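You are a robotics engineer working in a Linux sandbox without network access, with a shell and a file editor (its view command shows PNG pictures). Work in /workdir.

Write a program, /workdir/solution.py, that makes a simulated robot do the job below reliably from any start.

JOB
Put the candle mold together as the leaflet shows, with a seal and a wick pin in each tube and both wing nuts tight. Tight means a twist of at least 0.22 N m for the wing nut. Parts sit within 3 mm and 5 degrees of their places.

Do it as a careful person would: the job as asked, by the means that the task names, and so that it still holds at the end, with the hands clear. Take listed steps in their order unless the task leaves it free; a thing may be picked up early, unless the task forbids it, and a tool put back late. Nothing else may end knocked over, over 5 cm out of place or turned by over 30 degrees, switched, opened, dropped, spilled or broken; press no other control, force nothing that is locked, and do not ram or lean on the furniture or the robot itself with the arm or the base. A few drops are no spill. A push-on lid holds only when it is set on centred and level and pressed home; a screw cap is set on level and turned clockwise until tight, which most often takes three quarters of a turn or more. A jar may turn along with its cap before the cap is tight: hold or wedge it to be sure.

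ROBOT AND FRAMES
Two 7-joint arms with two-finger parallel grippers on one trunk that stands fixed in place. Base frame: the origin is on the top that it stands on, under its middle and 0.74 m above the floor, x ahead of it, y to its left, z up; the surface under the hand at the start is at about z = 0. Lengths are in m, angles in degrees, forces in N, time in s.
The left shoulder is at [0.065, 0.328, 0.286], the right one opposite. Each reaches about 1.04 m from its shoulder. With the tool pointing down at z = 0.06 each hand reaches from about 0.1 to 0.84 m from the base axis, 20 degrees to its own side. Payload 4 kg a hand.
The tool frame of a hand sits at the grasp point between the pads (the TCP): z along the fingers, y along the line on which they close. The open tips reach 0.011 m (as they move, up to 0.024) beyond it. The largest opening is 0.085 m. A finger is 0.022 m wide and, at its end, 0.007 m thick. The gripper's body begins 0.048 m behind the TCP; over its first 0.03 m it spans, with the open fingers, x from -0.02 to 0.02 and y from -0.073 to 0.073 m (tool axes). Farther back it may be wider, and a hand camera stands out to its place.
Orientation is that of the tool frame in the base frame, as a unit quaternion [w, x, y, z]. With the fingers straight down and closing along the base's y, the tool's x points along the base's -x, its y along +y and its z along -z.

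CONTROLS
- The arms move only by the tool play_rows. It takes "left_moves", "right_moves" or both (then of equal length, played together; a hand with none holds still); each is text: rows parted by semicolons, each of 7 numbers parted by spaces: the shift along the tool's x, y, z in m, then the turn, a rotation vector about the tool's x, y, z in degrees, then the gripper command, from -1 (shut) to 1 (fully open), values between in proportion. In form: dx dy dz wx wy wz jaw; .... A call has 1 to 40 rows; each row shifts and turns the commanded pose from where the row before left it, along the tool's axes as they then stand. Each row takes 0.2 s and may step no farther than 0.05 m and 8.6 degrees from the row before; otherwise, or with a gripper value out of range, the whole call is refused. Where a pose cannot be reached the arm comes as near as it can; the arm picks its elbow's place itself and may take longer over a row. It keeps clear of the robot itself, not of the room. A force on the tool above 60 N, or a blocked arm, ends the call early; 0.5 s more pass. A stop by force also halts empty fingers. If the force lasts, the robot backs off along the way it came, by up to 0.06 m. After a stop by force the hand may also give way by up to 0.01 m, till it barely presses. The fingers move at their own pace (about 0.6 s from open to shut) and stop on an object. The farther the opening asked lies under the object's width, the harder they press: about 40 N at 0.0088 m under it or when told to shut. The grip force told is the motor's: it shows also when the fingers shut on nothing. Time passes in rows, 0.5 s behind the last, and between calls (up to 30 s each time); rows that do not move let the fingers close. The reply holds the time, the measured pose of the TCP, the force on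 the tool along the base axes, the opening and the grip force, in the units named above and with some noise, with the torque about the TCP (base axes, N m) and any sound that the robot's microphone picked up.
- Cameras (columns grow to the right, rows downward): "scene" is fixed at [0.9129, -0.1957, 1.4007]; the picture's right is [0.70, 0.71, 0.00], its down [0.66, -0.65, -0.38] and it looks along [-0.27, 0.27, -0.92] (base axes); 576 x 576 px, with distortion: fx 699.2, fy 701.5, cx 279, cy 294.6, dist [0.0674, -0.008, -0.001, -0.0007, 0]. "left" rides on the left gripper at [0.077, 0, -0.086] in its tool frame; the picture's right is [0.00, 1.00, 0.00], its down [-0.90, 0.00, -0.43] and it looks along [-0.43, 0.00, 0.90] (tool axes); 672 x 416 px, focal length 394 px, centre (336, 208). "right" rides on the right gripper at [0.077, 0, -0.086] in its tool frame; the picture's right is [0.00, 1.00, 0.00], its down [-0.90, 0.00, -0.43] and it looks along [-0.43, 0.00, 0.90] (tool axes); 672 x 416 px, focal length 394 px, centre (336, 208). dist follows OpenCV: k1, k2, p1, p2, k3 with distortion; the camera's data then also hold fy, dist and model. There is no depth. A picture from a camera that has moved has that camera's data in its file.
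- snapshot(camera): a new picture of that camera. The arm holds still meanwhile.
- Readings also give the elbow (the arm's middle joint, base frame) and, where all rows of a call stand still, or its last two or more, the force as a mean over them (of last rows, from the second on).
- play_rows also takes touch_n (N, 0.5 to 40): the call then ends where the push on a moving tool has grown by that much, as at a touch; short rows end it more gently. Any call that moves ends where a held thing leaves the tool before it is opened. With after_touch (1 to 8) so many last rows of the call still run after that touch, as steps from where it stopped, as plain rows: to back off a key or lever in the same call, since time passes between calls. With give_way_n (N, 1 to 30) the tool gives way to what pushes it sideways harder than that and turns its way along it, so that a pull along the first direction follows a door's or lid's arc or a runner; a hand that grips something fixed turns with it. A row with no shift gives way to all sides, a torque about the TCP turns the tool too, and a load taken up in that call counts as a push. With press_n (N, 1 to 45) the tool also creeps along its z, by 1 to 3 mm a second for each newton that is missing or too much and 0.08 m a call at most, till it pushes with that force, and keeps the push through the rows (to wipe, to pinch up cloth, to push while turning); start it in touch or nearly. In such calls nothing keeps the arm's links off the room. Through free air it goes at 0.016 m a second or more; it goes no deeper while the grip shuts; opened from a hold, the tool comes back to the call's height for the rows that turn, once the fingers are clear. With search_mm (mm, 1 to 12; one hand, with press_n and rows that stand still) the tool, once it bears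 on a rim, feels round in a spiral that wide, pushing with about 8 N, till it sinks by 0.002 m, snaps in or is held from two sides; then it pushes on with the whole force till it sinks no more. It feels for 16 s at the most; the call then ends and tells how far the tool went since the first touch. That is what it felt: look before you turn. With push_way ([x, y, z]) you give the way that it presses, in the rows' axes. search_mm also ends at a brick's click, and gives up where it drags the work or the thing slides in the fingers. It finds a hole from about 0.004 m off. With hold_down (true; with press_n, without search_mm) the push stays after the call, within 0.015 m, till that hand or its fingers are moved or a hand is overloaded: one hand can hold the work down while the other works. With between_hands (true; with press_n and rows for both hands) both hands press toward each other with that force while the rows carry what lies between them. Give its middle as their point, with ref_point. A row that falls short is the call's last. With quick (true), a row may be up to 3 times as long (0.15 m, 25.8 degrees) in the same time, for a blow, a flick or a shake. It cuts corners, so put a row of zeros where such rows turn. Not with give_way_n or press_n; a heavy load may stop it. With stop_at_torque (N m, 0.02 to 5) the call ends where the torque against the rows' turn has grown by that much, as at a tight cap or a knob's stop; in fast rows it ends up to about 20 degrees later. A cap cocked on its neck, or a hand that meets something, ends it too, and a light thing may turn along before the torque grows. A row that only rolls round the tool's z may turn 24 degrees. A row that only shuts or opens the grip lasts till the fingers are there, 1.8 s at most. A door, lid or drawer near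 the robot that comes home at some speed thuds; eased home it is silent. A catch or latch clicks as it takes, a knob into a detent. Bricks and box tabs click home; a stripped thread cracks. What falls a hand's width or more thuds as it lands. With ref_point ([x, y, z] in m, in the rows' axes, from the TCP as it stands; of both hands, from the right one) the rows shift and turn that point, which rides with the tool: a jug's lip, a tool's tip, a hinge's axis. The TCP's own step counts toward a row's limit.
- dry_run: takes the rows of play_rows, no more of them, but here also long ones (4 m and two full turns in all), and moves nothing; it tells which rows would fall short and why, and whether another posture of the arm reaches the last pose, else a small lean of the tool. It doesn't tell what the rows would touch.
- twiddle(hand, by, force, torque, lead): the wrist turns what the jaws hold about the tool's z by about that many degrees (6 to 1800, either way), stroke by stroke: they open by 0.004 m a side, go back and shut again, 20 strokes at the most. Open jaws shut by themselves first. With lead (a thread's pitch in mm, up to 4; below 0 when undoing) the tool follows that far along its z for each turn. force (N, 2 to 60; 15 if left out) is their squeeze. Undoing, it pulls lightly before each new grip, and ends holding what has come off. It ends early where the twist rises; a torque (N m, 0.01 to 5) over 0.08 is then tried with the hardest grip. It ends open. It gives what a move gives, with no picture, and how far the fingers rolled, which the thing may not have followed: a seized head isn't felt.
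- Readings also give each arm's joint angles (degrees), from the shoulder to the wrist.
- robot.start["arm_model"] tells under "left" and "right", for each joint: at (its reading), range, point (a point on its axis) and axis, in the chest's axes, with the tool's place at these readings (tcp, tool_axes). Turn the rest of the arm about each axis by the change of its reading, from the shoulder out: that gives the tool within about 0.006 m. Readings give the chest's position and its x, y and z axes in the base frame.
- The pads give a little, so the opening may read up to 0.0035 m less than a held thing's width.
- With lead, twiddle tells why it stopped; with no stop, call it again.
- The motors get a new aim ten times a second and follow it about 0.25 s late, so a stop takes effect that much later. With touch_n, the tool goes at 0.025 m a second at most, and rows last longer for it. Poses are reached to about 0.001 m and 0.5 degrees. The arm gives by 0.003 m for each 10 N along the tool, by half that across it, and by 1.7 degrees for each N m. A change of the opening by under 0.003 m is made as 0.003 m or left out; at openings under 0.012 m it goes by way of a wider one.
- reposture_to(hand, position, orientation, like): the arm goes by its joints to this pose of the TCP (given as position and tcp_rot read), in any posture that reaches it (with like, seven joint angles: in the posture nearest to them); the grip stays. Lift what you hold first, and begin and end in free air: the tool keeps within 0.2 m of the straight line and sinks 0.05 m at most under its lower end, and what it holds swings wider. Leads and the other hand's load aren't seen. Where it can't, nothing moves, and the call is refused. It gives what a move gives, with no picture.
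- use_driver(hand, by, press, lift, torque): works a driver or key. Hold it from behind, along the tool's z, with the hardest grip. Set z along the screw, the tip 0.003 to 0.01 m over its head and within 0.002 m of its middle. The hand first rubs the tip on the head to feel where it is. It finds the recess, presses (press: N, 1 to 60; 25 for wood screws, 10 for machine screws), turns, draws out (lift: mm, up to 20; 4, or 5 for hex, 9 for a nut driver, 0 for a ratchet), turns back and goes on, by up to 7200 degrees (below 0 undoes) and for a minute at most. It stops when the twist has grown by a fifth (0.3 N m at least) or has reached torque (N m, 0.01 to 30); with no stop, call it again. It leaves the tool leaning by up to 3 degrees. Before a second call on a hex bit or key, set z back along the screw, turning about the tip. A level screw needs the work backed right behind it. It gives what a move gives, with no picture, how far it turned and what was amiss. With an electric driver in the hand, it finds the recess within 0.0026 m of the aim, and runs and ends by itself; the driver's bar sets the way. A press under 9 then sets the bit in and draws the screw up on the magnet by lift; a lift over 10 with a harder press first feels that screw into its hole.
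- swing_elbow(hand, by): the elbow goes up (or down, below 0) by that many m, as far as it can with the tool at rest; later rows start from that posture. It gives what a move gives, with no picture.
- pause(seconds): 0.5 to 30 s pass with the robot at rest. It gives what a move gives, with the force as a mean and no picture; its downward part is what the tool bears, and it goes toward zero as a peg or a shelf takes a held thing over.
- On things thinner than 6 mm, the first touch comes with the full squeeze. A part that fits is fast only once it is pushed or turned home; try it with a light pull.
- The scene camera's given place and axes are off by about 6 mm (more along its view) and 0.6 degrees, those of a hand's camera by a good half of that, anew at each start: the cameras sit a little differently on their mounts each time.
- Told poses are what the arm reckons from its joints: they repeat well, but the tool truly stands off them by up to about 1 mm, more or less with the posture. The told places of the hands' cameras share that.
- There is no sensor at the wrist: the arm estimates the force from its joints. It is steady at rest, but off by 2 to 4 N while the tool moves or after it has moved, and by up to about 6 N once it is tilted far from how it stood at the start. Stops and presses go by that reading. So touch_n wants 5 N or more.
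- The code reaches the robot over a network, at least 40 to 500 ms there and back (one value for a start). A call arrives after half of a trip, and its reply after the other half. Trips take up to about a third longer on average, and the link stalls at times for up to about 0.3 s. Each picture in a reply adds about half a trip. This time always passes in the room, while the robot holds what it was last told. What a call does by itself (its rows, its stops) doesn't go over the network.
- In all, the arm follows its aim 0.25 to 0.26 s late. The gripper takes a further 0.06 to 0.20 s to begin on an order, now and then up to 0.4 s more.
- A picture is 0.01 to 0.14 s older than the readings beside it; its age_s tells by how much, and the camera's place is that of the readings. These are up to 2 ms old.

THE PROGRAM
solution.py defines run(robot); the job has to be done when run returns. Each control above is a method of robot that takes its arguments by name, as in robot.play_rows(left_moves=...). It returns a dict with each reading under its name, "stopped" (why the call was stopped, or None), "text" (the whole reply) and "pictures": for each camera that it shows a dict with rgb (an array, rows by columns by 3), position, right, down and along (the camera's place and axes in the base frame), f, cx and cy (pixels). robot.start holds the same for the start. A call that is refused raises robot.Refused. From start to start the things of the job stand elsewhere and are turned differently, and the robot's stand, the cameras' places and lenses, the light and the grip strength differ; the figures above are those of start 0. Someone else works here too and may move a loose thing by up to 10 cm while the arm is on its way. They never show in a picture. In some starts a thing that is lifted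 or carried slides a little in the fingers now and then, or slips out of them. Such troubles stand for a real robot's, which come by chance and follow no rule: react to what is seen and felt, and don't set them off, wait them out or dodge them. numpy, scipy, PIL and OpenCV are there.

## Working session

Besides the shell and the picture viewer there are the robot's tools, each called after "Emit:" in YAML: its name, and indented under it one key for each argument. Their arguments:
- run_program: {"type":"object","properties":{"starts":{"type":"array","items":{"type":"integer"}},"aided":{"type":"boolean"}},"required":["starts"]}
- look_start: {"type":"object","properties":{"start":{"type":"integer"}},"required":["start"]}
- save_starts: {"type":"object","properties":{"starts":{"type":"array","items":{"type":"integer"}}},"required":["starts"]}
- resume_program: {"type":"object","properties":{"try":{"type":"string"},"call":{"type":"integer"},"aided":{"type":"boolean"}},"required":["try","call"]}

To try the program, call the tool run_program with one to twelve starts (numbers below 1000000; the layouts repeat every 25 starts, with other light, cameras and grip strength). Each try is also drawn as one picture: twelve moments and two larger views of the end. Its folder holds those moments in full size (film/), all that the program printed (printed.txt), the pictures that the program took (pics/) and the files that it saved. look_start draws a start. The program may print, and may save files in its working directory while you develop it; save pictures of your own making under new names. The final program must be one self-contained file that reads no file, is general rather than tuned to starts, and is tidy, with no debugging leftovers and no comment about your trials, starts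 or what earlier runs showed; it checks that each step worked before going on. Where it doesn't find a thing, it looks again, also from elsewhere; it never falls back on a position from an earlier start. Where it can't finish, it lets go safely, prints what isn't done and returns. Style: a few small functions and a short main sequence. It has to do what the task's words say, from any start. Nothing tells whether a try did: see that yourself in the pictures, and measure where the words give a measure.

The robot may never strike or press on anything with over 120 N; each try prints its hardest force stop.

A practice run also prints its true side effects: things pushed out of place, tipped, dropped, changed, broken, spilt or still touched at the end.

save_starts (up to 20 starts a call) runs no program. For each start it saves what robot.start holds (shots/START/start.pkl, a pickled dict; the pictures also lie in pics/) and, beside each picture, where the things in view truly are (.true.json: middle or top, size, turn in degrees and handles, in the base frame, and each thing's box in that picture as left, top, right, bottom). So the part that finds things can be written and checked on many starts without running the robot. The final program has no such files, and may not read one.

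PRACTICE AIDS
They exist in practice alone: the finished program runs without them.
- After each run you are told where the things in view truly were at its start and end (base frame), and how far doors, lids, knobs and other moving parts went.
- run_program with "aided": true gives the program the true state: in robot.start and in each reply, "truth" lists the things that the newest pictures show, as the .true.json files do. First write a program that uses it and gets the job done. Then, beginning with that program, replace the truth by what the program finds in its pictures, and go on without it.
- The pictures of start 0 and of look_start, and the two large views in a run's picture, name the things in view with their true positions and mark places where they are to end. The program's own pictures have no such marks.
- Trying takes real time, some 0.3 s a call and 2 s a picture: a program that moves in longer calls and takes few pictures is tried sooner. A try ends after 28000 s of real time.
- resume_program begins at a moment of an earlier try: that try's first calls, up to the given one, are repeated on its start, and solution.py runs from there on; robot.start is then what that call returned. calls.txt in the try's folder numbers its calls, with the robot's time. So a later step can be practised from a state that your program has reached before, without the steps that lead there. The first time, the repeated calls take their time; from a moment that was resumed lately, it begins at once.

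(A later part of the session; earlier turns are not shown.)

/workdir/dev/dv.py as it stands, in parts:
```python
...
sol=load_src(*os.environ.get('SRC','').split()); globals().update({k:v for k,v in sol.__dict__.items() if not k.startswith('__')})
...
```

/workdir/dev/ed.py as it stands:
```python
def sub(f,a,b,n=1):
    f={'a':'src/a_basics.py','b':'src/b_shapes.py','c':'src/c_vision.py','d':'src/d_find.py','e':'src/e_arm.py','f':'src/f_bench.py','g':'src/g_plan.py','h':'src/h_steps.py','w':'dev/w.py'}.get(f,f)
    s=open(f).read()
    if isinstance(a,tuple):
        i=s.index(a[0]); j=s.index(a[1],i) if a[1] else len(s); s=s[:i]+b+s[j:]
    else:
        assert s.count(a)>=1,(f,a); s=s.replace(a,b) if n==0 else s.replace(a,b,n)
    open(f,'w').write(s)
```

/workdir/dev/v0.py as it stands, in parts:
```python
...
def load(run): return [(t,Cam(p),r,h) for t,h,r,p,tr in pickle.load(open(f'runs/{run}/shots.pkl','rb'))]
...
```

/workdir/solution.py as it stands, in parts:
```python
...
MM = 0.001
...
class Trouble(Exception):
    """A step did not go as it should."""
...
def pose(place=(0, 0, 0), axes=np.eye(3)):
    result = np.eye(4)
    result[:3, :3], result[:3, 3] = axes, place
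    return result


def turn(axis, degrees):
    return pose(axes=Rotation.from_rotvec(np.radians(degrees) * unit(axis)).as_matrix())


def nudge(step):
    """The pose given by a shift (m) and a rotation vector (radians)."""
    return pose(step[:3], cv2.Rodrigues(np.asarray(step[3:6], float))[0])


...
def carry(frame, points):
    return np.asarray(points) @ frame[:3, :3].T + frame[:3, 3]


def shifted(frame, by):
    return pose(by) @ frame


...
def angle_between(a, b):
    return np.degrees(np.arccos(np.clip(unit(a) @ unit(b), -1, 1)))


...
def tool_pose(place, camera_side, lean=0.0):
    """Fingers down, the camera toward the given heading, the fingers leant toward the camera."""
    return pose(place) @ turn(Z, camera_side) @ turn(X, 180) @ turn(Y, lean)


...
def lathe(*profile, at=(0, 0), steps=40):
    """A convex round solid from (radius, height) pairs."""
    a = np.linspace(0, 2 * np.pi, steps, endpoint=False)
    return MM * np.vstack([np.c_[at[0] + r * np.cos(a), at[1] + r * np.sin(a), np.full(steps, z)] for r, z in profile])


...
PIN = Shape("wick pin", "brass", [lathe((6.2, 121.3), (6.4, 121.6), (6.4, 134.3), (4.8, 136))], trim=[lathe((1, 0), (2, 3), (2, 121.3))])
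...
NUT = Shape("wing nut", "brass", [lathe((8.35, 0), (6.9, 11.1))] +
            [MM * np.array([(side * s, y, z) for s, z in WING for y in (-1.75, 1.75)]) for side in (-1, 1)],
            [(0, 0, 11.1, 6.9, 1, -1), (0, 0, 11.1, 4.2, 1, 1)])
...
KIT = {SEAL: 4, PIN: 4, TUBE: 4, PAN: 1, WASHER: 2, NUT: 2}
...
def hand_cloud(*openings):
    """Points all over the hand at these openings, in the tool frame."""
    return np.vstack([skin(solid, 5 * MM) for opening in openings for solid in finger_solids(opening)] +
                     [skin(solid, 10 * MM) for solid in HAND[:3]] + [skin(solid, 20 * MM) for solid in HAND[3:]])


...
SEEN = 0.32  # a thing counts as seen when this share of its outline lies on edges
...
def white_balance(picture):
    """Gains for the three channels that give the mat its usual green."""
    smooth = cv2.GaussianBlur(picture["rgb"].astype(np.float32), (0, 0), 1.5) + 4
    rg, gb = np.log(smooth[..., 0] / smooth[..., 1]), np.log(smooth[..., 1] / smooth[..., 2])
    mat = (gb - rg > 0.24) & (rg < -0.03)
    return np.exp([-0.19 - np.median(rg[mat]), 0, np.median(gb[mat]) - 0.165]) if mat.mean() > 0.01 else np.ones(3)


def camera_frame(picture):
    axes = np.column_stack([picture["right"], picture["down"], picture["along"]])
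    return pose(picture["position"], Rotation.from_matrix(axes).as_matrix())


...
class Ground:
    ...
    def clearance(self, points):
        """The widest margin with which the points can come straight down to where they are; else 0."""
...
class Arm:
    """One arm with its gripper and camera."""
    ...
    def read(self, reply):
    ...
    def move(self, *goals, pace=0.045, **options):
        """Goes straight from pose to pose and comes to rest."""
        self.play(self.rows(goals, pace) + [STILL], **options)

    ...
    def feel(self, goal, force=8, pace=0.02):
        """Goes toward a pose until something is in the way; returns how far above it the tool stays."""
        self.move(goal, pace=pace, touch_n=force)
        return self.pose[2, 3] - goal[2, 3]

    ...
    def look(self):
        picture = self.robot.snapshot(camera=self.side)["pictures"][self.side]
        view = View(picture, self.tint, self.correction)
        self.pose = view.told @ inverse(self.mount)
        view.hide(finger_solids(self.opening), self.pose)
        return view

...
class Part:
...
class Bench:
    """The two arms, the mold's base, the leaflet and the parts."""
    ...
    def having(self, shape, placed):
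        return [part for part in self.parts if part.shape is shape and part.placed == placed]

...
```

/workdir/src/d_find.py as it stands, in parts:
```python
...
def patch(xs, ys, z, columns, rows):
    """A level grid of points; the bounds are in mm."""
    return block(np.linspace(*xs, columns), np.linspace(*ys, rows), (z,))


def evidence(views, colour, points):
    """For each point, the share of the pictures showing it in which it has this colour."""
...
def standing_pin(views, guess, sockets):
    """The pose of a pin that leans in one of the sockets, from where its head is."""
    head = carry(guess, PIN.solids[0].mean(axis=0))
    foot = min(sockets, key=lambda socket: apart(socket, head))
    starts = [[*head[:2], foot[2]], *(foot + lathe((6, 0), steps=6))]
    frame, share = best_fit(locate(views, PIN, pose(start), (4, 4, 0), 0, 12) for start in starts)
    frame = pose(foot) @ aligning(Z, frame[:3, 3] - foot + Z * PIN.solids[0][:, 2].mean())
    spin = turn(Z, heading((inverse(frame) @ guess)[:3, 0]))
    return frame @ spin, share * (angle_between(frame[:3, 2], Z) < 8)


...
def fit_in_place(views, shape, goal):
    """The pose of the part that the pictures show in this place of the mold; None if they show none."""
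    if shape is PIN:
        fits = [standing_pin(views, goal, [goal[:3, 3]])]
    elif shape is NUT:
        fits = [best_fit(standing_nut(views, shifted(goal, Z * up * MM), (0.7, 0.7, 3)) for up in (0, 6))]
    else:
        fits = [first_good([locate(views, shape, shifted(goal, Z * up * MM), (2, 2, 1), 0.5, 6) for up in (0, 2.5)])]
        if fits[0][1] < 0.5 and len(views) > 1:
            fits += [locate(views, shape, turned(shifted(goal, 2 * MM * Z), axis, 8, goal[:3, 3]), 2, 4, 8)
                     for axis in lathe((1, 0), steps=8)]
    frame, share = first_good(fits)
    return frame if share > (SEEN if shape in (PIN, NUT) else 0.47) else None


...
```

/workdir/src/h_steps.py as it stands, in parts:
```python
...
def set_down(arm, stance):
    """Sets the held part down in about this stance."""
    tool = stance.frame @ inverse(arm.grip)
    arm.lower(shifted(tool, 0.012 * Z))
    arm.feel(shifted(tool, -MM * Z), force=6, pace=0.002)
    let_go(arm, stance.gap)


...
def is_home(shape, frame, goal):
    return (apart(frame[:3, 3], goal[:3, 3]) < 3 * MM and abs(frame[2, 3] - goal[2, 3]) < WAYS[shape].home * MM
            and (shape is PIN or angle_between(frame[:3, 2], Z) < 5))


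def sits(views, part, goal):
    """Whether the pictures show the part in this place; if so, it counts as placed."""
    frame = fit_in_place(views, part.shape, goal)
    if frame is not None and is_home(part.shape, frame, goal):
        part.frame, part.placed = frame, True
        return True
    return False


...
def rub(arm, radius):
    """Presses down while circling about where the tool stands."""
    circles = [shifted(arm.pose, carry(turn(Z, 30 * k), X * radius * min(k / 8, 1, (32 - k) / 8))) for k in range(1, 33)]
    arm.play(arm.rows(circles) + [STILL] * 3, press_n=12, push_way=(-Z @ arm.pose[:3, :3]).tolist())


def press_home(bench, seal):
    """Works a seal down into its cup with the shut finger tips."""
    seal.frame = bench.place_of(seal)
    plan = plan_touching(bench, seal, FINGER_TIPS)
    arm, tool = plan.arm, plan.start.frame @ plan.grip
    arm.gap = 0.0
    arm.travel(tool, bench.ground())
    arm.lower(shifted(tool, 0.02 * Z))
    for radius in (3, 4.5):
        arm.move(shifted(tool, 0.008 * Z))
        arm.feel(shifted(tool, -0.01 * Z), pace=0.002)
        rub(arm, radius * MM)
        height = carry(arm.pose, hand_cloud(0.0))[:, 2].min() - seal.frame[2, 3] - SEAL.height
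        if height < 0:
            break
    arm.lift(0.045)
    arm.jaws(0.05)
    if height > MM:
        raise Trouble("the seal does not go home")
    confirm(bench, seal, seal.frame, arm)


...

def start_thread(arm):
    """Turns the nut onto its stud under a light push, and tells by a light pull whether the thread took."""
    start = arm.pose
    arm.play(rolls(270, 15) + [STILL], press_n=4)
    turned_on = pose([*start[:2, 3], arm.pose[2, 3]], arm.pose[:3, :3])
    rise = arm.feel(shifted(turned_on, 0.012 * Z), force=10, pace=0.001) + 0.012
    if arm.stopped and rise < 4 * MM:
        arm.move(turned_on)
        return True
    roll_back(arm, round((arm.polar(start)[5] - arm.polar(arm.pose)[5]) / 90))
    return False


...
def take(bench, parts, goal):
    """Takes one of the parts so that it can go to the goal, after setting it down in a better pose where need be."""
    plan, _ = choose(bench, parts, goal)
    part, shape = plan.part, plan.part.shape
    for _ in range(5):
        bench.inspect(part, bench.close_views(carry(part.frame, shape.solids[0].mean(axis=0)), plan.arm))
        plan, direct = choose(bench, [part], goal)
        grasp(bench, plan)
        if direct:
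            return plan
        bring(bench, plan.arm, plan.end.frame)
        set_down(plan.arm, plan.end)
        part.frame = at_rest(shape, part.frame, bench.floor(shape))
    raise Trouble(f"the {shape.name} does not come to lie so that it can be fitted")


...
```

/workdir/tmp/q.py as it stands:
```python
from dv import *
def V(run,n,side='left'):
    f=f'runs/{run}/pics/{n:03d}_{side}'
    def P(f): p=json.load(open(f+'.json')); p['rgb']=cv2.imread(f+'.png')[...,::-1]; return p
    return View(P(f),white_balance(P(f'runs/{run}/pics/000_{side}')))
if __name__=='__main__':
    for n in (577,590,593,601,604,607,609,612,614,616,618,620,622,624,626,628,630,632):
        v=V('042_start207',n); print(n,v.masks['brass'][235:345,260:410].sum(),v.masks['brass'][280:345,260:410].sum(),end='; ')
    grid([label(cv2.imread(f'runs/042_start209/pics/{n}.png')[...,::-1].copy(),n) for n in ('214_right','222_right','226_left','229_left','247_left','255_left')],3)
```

View /workdir/tmp/o.png

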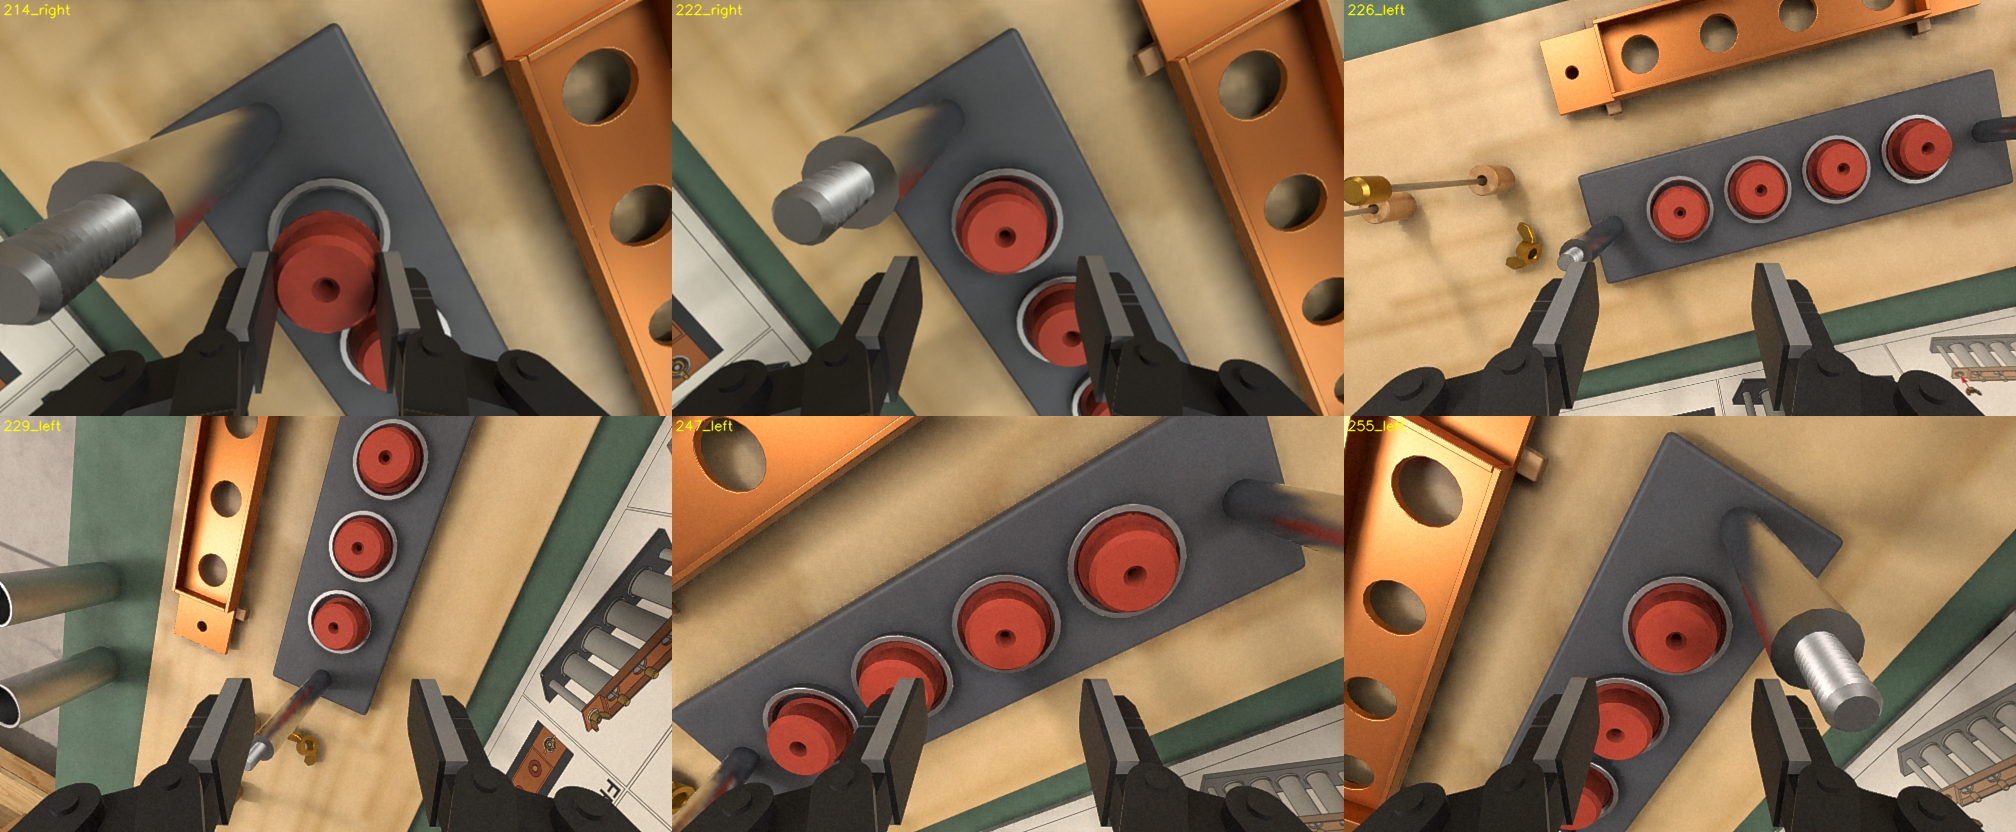

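```bash
cd /workdir && export PYTHONPATH=dev:tmp:$PYTHONPATH && cat > tmp/edit.py <<'E'
def sub(p,old,new):
    s=open(p).read(); assert s.count(old)==1,(old,s.count(old)); open(p,'w').write(s.replace(old,new))
d,h='src/d_find.py','src/h_steps.py'
sub(d,'(angle_between(frame[:3, 2], Z) < 8)','(angle_between(frame[:3, 2], Z) < 10)')
sub(d,'''        fits = [standing_pin(views, goal, [goal[:3, 3]])]
''','''        fits = [standing_pin(views, goal, [goal[:3, 3]])]
        if fits[0][1] < SEEN and len(views) > 1:
            fits += [standing_pin(views, goal @ turn(axis, 7), [goal[:3, 3]]) for axis in lathe((1, 0), steps=10)]
''')
sub(h,'for radius in (3, 4.5):','for radius in (3, 4.5, 4.5, 4.5):')
sub(h,'        if height < 0:\n','        if height < -0.9 * MM:\n')
sub(h,'"""Works a seal down into its cup with the shut finger tips."""','"""Works a seal down into its cup with the shut finger tips; under that push they read a little lower than they are."""')
sub(h,'''def start_thread(arm):''','''def has_nut_on_finger(arm):
    view = arm.look()
    return evidence([view], NUT.colour, carry(arm.pose, patch((-16, -2), (-15, 15), 20, 5, 11))).mean() > 0.2


def shed_nut(bench, arm, nut):
    """A nut that was held along its axis can stay wedged on a finger by its wings; this wipes it off on the board."""
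    above, ground = arm.pose, bench.ground(without=nut)
    for lean in (0, 10, -10) * 4:
        tool = above @ turn(Y, lean)
        if not has_nut_on_finger(arm):
            return
        if not lean or ground.clearance(carry(shifted(tool, -0.03 * Z), hand_cloud(arm.gap))) > 5 * MM:
            arm.move(shifted(tool, -0.025 * Z), pace=0.01)
            arm.feel(shifted(tool, -0.046 * Z), force=6, pace=0.002)
            rub(arm, 4.5 * MM)
            arm.move(above, pace=0.01)
    raise Trouble("the wing nut hangs on a finger")


def start_thread(arm):''')
sub(h,'''        set_down(plan.arm, plan.end)
''','''        set_down(plan.arm, plan.end)
        if plan.hold.rough:
            shed_nut(bench, plan.arm, part)
''')
E
python tmp/edit.py && cat src/*.py > solution.py && python tmp/lint.py | head -2; cat > tmp/q3.py <<'E'
from q import *
import re,types
st=pickle.load(open('shots/7/start.pkl','rb'))
def P(f): p=json.load(open(f+'.json')); p['rgb']=cv2.imread(f+'.png')[...,::-1]; return p
class R:
    start=st
    def snapshot(s,camera): return {'pictures':{camera:P(s.next())}}
r=R(); arm=Arm(r,'left'); arm.opening=arm.gap=.038
def score(run,f):
    arm.tint=white_balance(P(f'runs/{run}/pics/000_left')); r.next=lambda:f
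    v=arm.look(); return round(float(evidence([v],'brass',carry(arm.pose, patch((-16, -2), (-15, 15), 20, 5, 11))).mean()),2)
print('hooked',[score('042_start207',f'runs/042_start207/pics/{n}_left') for n in (590,593,601,604,607,609,612,614,616,618,620,622,624)])
print('free',score('042_start207','runs/042_start207/pics/577_left'))
# close pictures of lying nuts (35 mm above) in other tries
for run in sorted(glob.glob('runs/042*')):
    run=run[5:]; out=[]
    for f in sorted(glob.glob(f'runs/{run}/pics/*_left.json')):
        n=int(os.path.basename(f).split('_')[0]); j=json.load(open(f))
        if 480<n<950 and j['position'][2]<.19: out.append(score(run,f[:-5]))
    print(run,out)
# pins
for foot in ([.452,.1605,.023],[.443,.103,.023]):
  for ns in ((226,229),(360,363),(426,429),(897,904)):
    F=fit_in_place([V('042_start209',n) for n in ns],PIN,pose(foot)); print(ns,None if F is None else (np.round(F[:2,2]*136,1),is_home(PIN,F,pose(foot))))
# dry run of the wiping
sf=sorted(glob.glob('runs/038_start107/state_*.pkl'),key=lambda f:abs(int(re.findall(r'state_(\d+)',f)[0])-460))[0]; S=pickle.load(open(sf,'rb'))
b=Bench.__new__(Bench); b.base,b.leaflet,b.arms=S['base'],S['leaflet'],[arm]; b.parts=[Part({s.name:s for s in KIT}[n],f,p) for n,f,p in S['parts']]
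nut=b.having(NUT,False)[0]; arm.pose=tool_pose([.503,-.05,.073],-50); seq=iter([1,1,1,1,0]); sol.has_nut_on_finger=lambda a:next(seq)
def play(rows,**o):
    for row in rows: arm.pose=arm.pose@nudge([*row[:3],*np.radians(row[3:])]); assert np.linalg.norm(row[:3])<.05 and np.linalg.norm(row[3:])<8.6
    print(len(rows),o.keys(),np.round(arm.pose[:3,3]*1000),round(angle_between(arm.pose[:3,2],-Z)))
arm.play=play; sol.shed_nut(b,arm,nut)
E
python tmp/q3.py
```

```text
unused ['run'] ['run', '__post_init__']
confirm False
hooked [0.36, 0.38, 0.35, 0.33, 0.33, 0.33, 0.33, 0.31, 0.33, 0.3, 0.25, 0.23, 0.28]
free 0.0
042_start200 [0.0, 0.0, 0.0, 0.0, 0.0, 0.0]
042_start201 [0.02, 0.0, 0.0, 0.0, 0.0, 0.0, 0.0, 0.0]
042_start202 [0.0, 0.0, 0.0, 0.0, 0.0, 0.0, 0.0, 0.0]
042_start203 [0.0, 0.0, 0.0, 0.0, 0.0, 0.0, 0.0, 0.0, 0.0, 0.0]
042_start204 [0.0, 0.0, 0.08, 0.0, 0.0, 0.0, 0.0, 0.0, 0.0]
042_start205 [0.0, 0.0, 0.0, 0.0, 0.0, 0.0, 0.0]
042_start206 [0.0, 0.0, 0.0, 0.0, 0.0, 0.0, 0.0, 0.0, 0.0, 0.0]
042_start207 [0.0, 0.0, 0.25, 0.0, 0.0]
042_start208 [0.0, 0.0, 0.0, 0.0, 0.0, 0.0, 0.0]
042_start209 [0.0, 0.0]
042_start210 [0.0, 0.0, 0.12, 0.0, 0.0, 0.0, 0.0]
042_start211 [0.0, 0.0, 0.0, 0.0, 0.45, 0.0, 0.0]
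(226, 229) None
(360, 363) (array([18. , -3.9]), True)
(426, 429) (array([18.1, -3.8]), True)
(897, 904) (array([19.3, -4.8]), True)
(226, 229) None
(360, 363) (array([ 0.2, -8.8]), True)
(426, 429) (array([ 0.5, -8.8]), True)
(897, 904) (array([ 0.1, -8.6]), True)
4 dict_keys([]) [503. -50.  48.] 0
12 dict_keys(['touch_n']) [503. -50.  27.] 0
35 dict_keys(['press_n', 'push_way']) [503. -50.  27.] 0
6 dict_keys([]) [503. -50.  73.] 0
4 dict_keys([]) [503. -50.  48.] 10
12 dict_keys(['touch_n']) [503. -50.  27.] 10
35 dict_keys(['press_n', 'push_way']) [503. -50.  27.] 10
6 dict_keys([]) [503. -50.  73.] 0
4 dict_keys([]) [503. -50.  48.] 10
12 dict_keys(['touch_n']) [503. -50.  27.] 10
35 dict_keys(['press_n', 'push_way']) [503. -50.  27.] 10
6 dict_keys([]) [503. -50.  73.] 0
4 dict_keys([]) [503. -50.  48.] 0
12 dict_keys(['touch_n']) [503. -50.  27.] 0
35 dict_keys(['press_n', 'push_way']) [503. -50.  27.] 0
6 dict_keys([]) [503. -50.  73.] 0
```

```bash
cd /workdir && export PYTHONPATH=dev:tmp:$PYTHONPATH && python - <<'E'
p='src/h_steps.py'; s=open(p).read()
s=s.replace('        if plan.hold.rough:\n','        if plan.hold.rough and angle_between(plan.arm.pose[:3, 2], -Z) < 20:\n').replace('.mean() > 0.2\n','.mean() > 0.17\n')
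open(p,'w').write(s)
s=open('tmp/q3.py').read().replace("out.append(score(run,f[:-5]))","out.append((score(run,f[:-5]),round(angle_between(arm.pose[:3,2],-Z))))").replace("print(run,out)","print(run,[o for o in out if o[0]>0],sum(o[1]<20 for o in out))")
open('tmp/q3.py','w').write(s)
E
cat src/*.py > solution.py && python tmp/lint.py | head -1; python tmp/q3.py | head -15; diff bak/final_1.py solution.py; cp solution.py bak/final_2.py; cp -r src bak/src_11
```

```text
unused ['run'] ['run', '__post_init__']
hooked [0.36, 0.38, 0.35, 0.33, 0.33, 0.33, 0.33, 0.31, 0.33, 0.3, 0.25, 0.23, 0.28]
free 0.0
042_start200 [] 6
042_start201 [(0.02, 0)] 7
042_start202 [] 7
042_start203 [] 9
042_start204 [(0.08, 22)] 7
042_start205 [] 6
042_start206 [] 10
042_start207 [(0.25, 23)] 4
042_start208 [] 6
042_start209 [] 0
042_start210 [(0.12, 30)] 6
042_start211 [(0.45, 30)] 6
(226, 229) None
547c547
<     return frame @ spin, share * (angle_between(frame[:3, 2], Z) < 8)
---
>     return frame @ spin, share * (angle_between(frame[:3, 2], Z) < 10)
575a576,577
>         if fits[0][1] < SEEN and len(views) > 1:
>             fits += [standing_pin(views, goal @ turn(axis, 7), [goal[:3, 3]]) for axis in lathe((1, 0), steps=10)]
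1453c1455
<     """Works a seal down into its cup with the shut finger tips."""
---
>     """Works a seal down into its cup with the shut finger tips; under that push they read a little lower than they are."""
1460c1462
<     for radius in (3, 4.5):
---
>     for radius in (3, 4.5, 4.5, 4.5):
1465c1467
<         if height < 0:
---
>         if height < -0.9 * MM:
1521a1524,1543
> def has_nut_on_finger(arm):
>     view = arm.look()
>     return evidence([view], NUT.colour, carry(arm.pose, patch((-16, -2), (-15, 15), 20, 5, 11))).mean() > 0.17
> 
> 
> def shed_nut(bench, arm, nut):
>     """A nut that was held along its axis can stay wedged on a finger by its wings; this wipes it off on the board."""
>     above, ground = arm.pose, bench.ground(without=nut)
>     for lean in (0, 10, -10) * 4:
>         tool = above @ turn(Y, lean)
>         if not has_nut_on_finger(arm):
>             return
>         if not lean or ground.clearance(carry(shifted(tool, -0.03 * Z), hand_cloud(arm.gap))) > 5 * MM:
>             arm.move(shifted(tool, -0.025 * Z), pace=0.01)
>             arm.feel(shifted(tool, -0.046 * Z), force=6, pace=0.002)
>             rub(arm, 4.5 * MM)
>             arm.move(above, pace=0.01)
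>     raise Trouble("the wing nut hangs on a finger")
> 
> 
1613a1636,1637
>         if plan.hold.rough and angle_between(plan.arm.pose[:3, 2], -Z) < 20:
>             shed_nut(bench, plan.arm, part)
```

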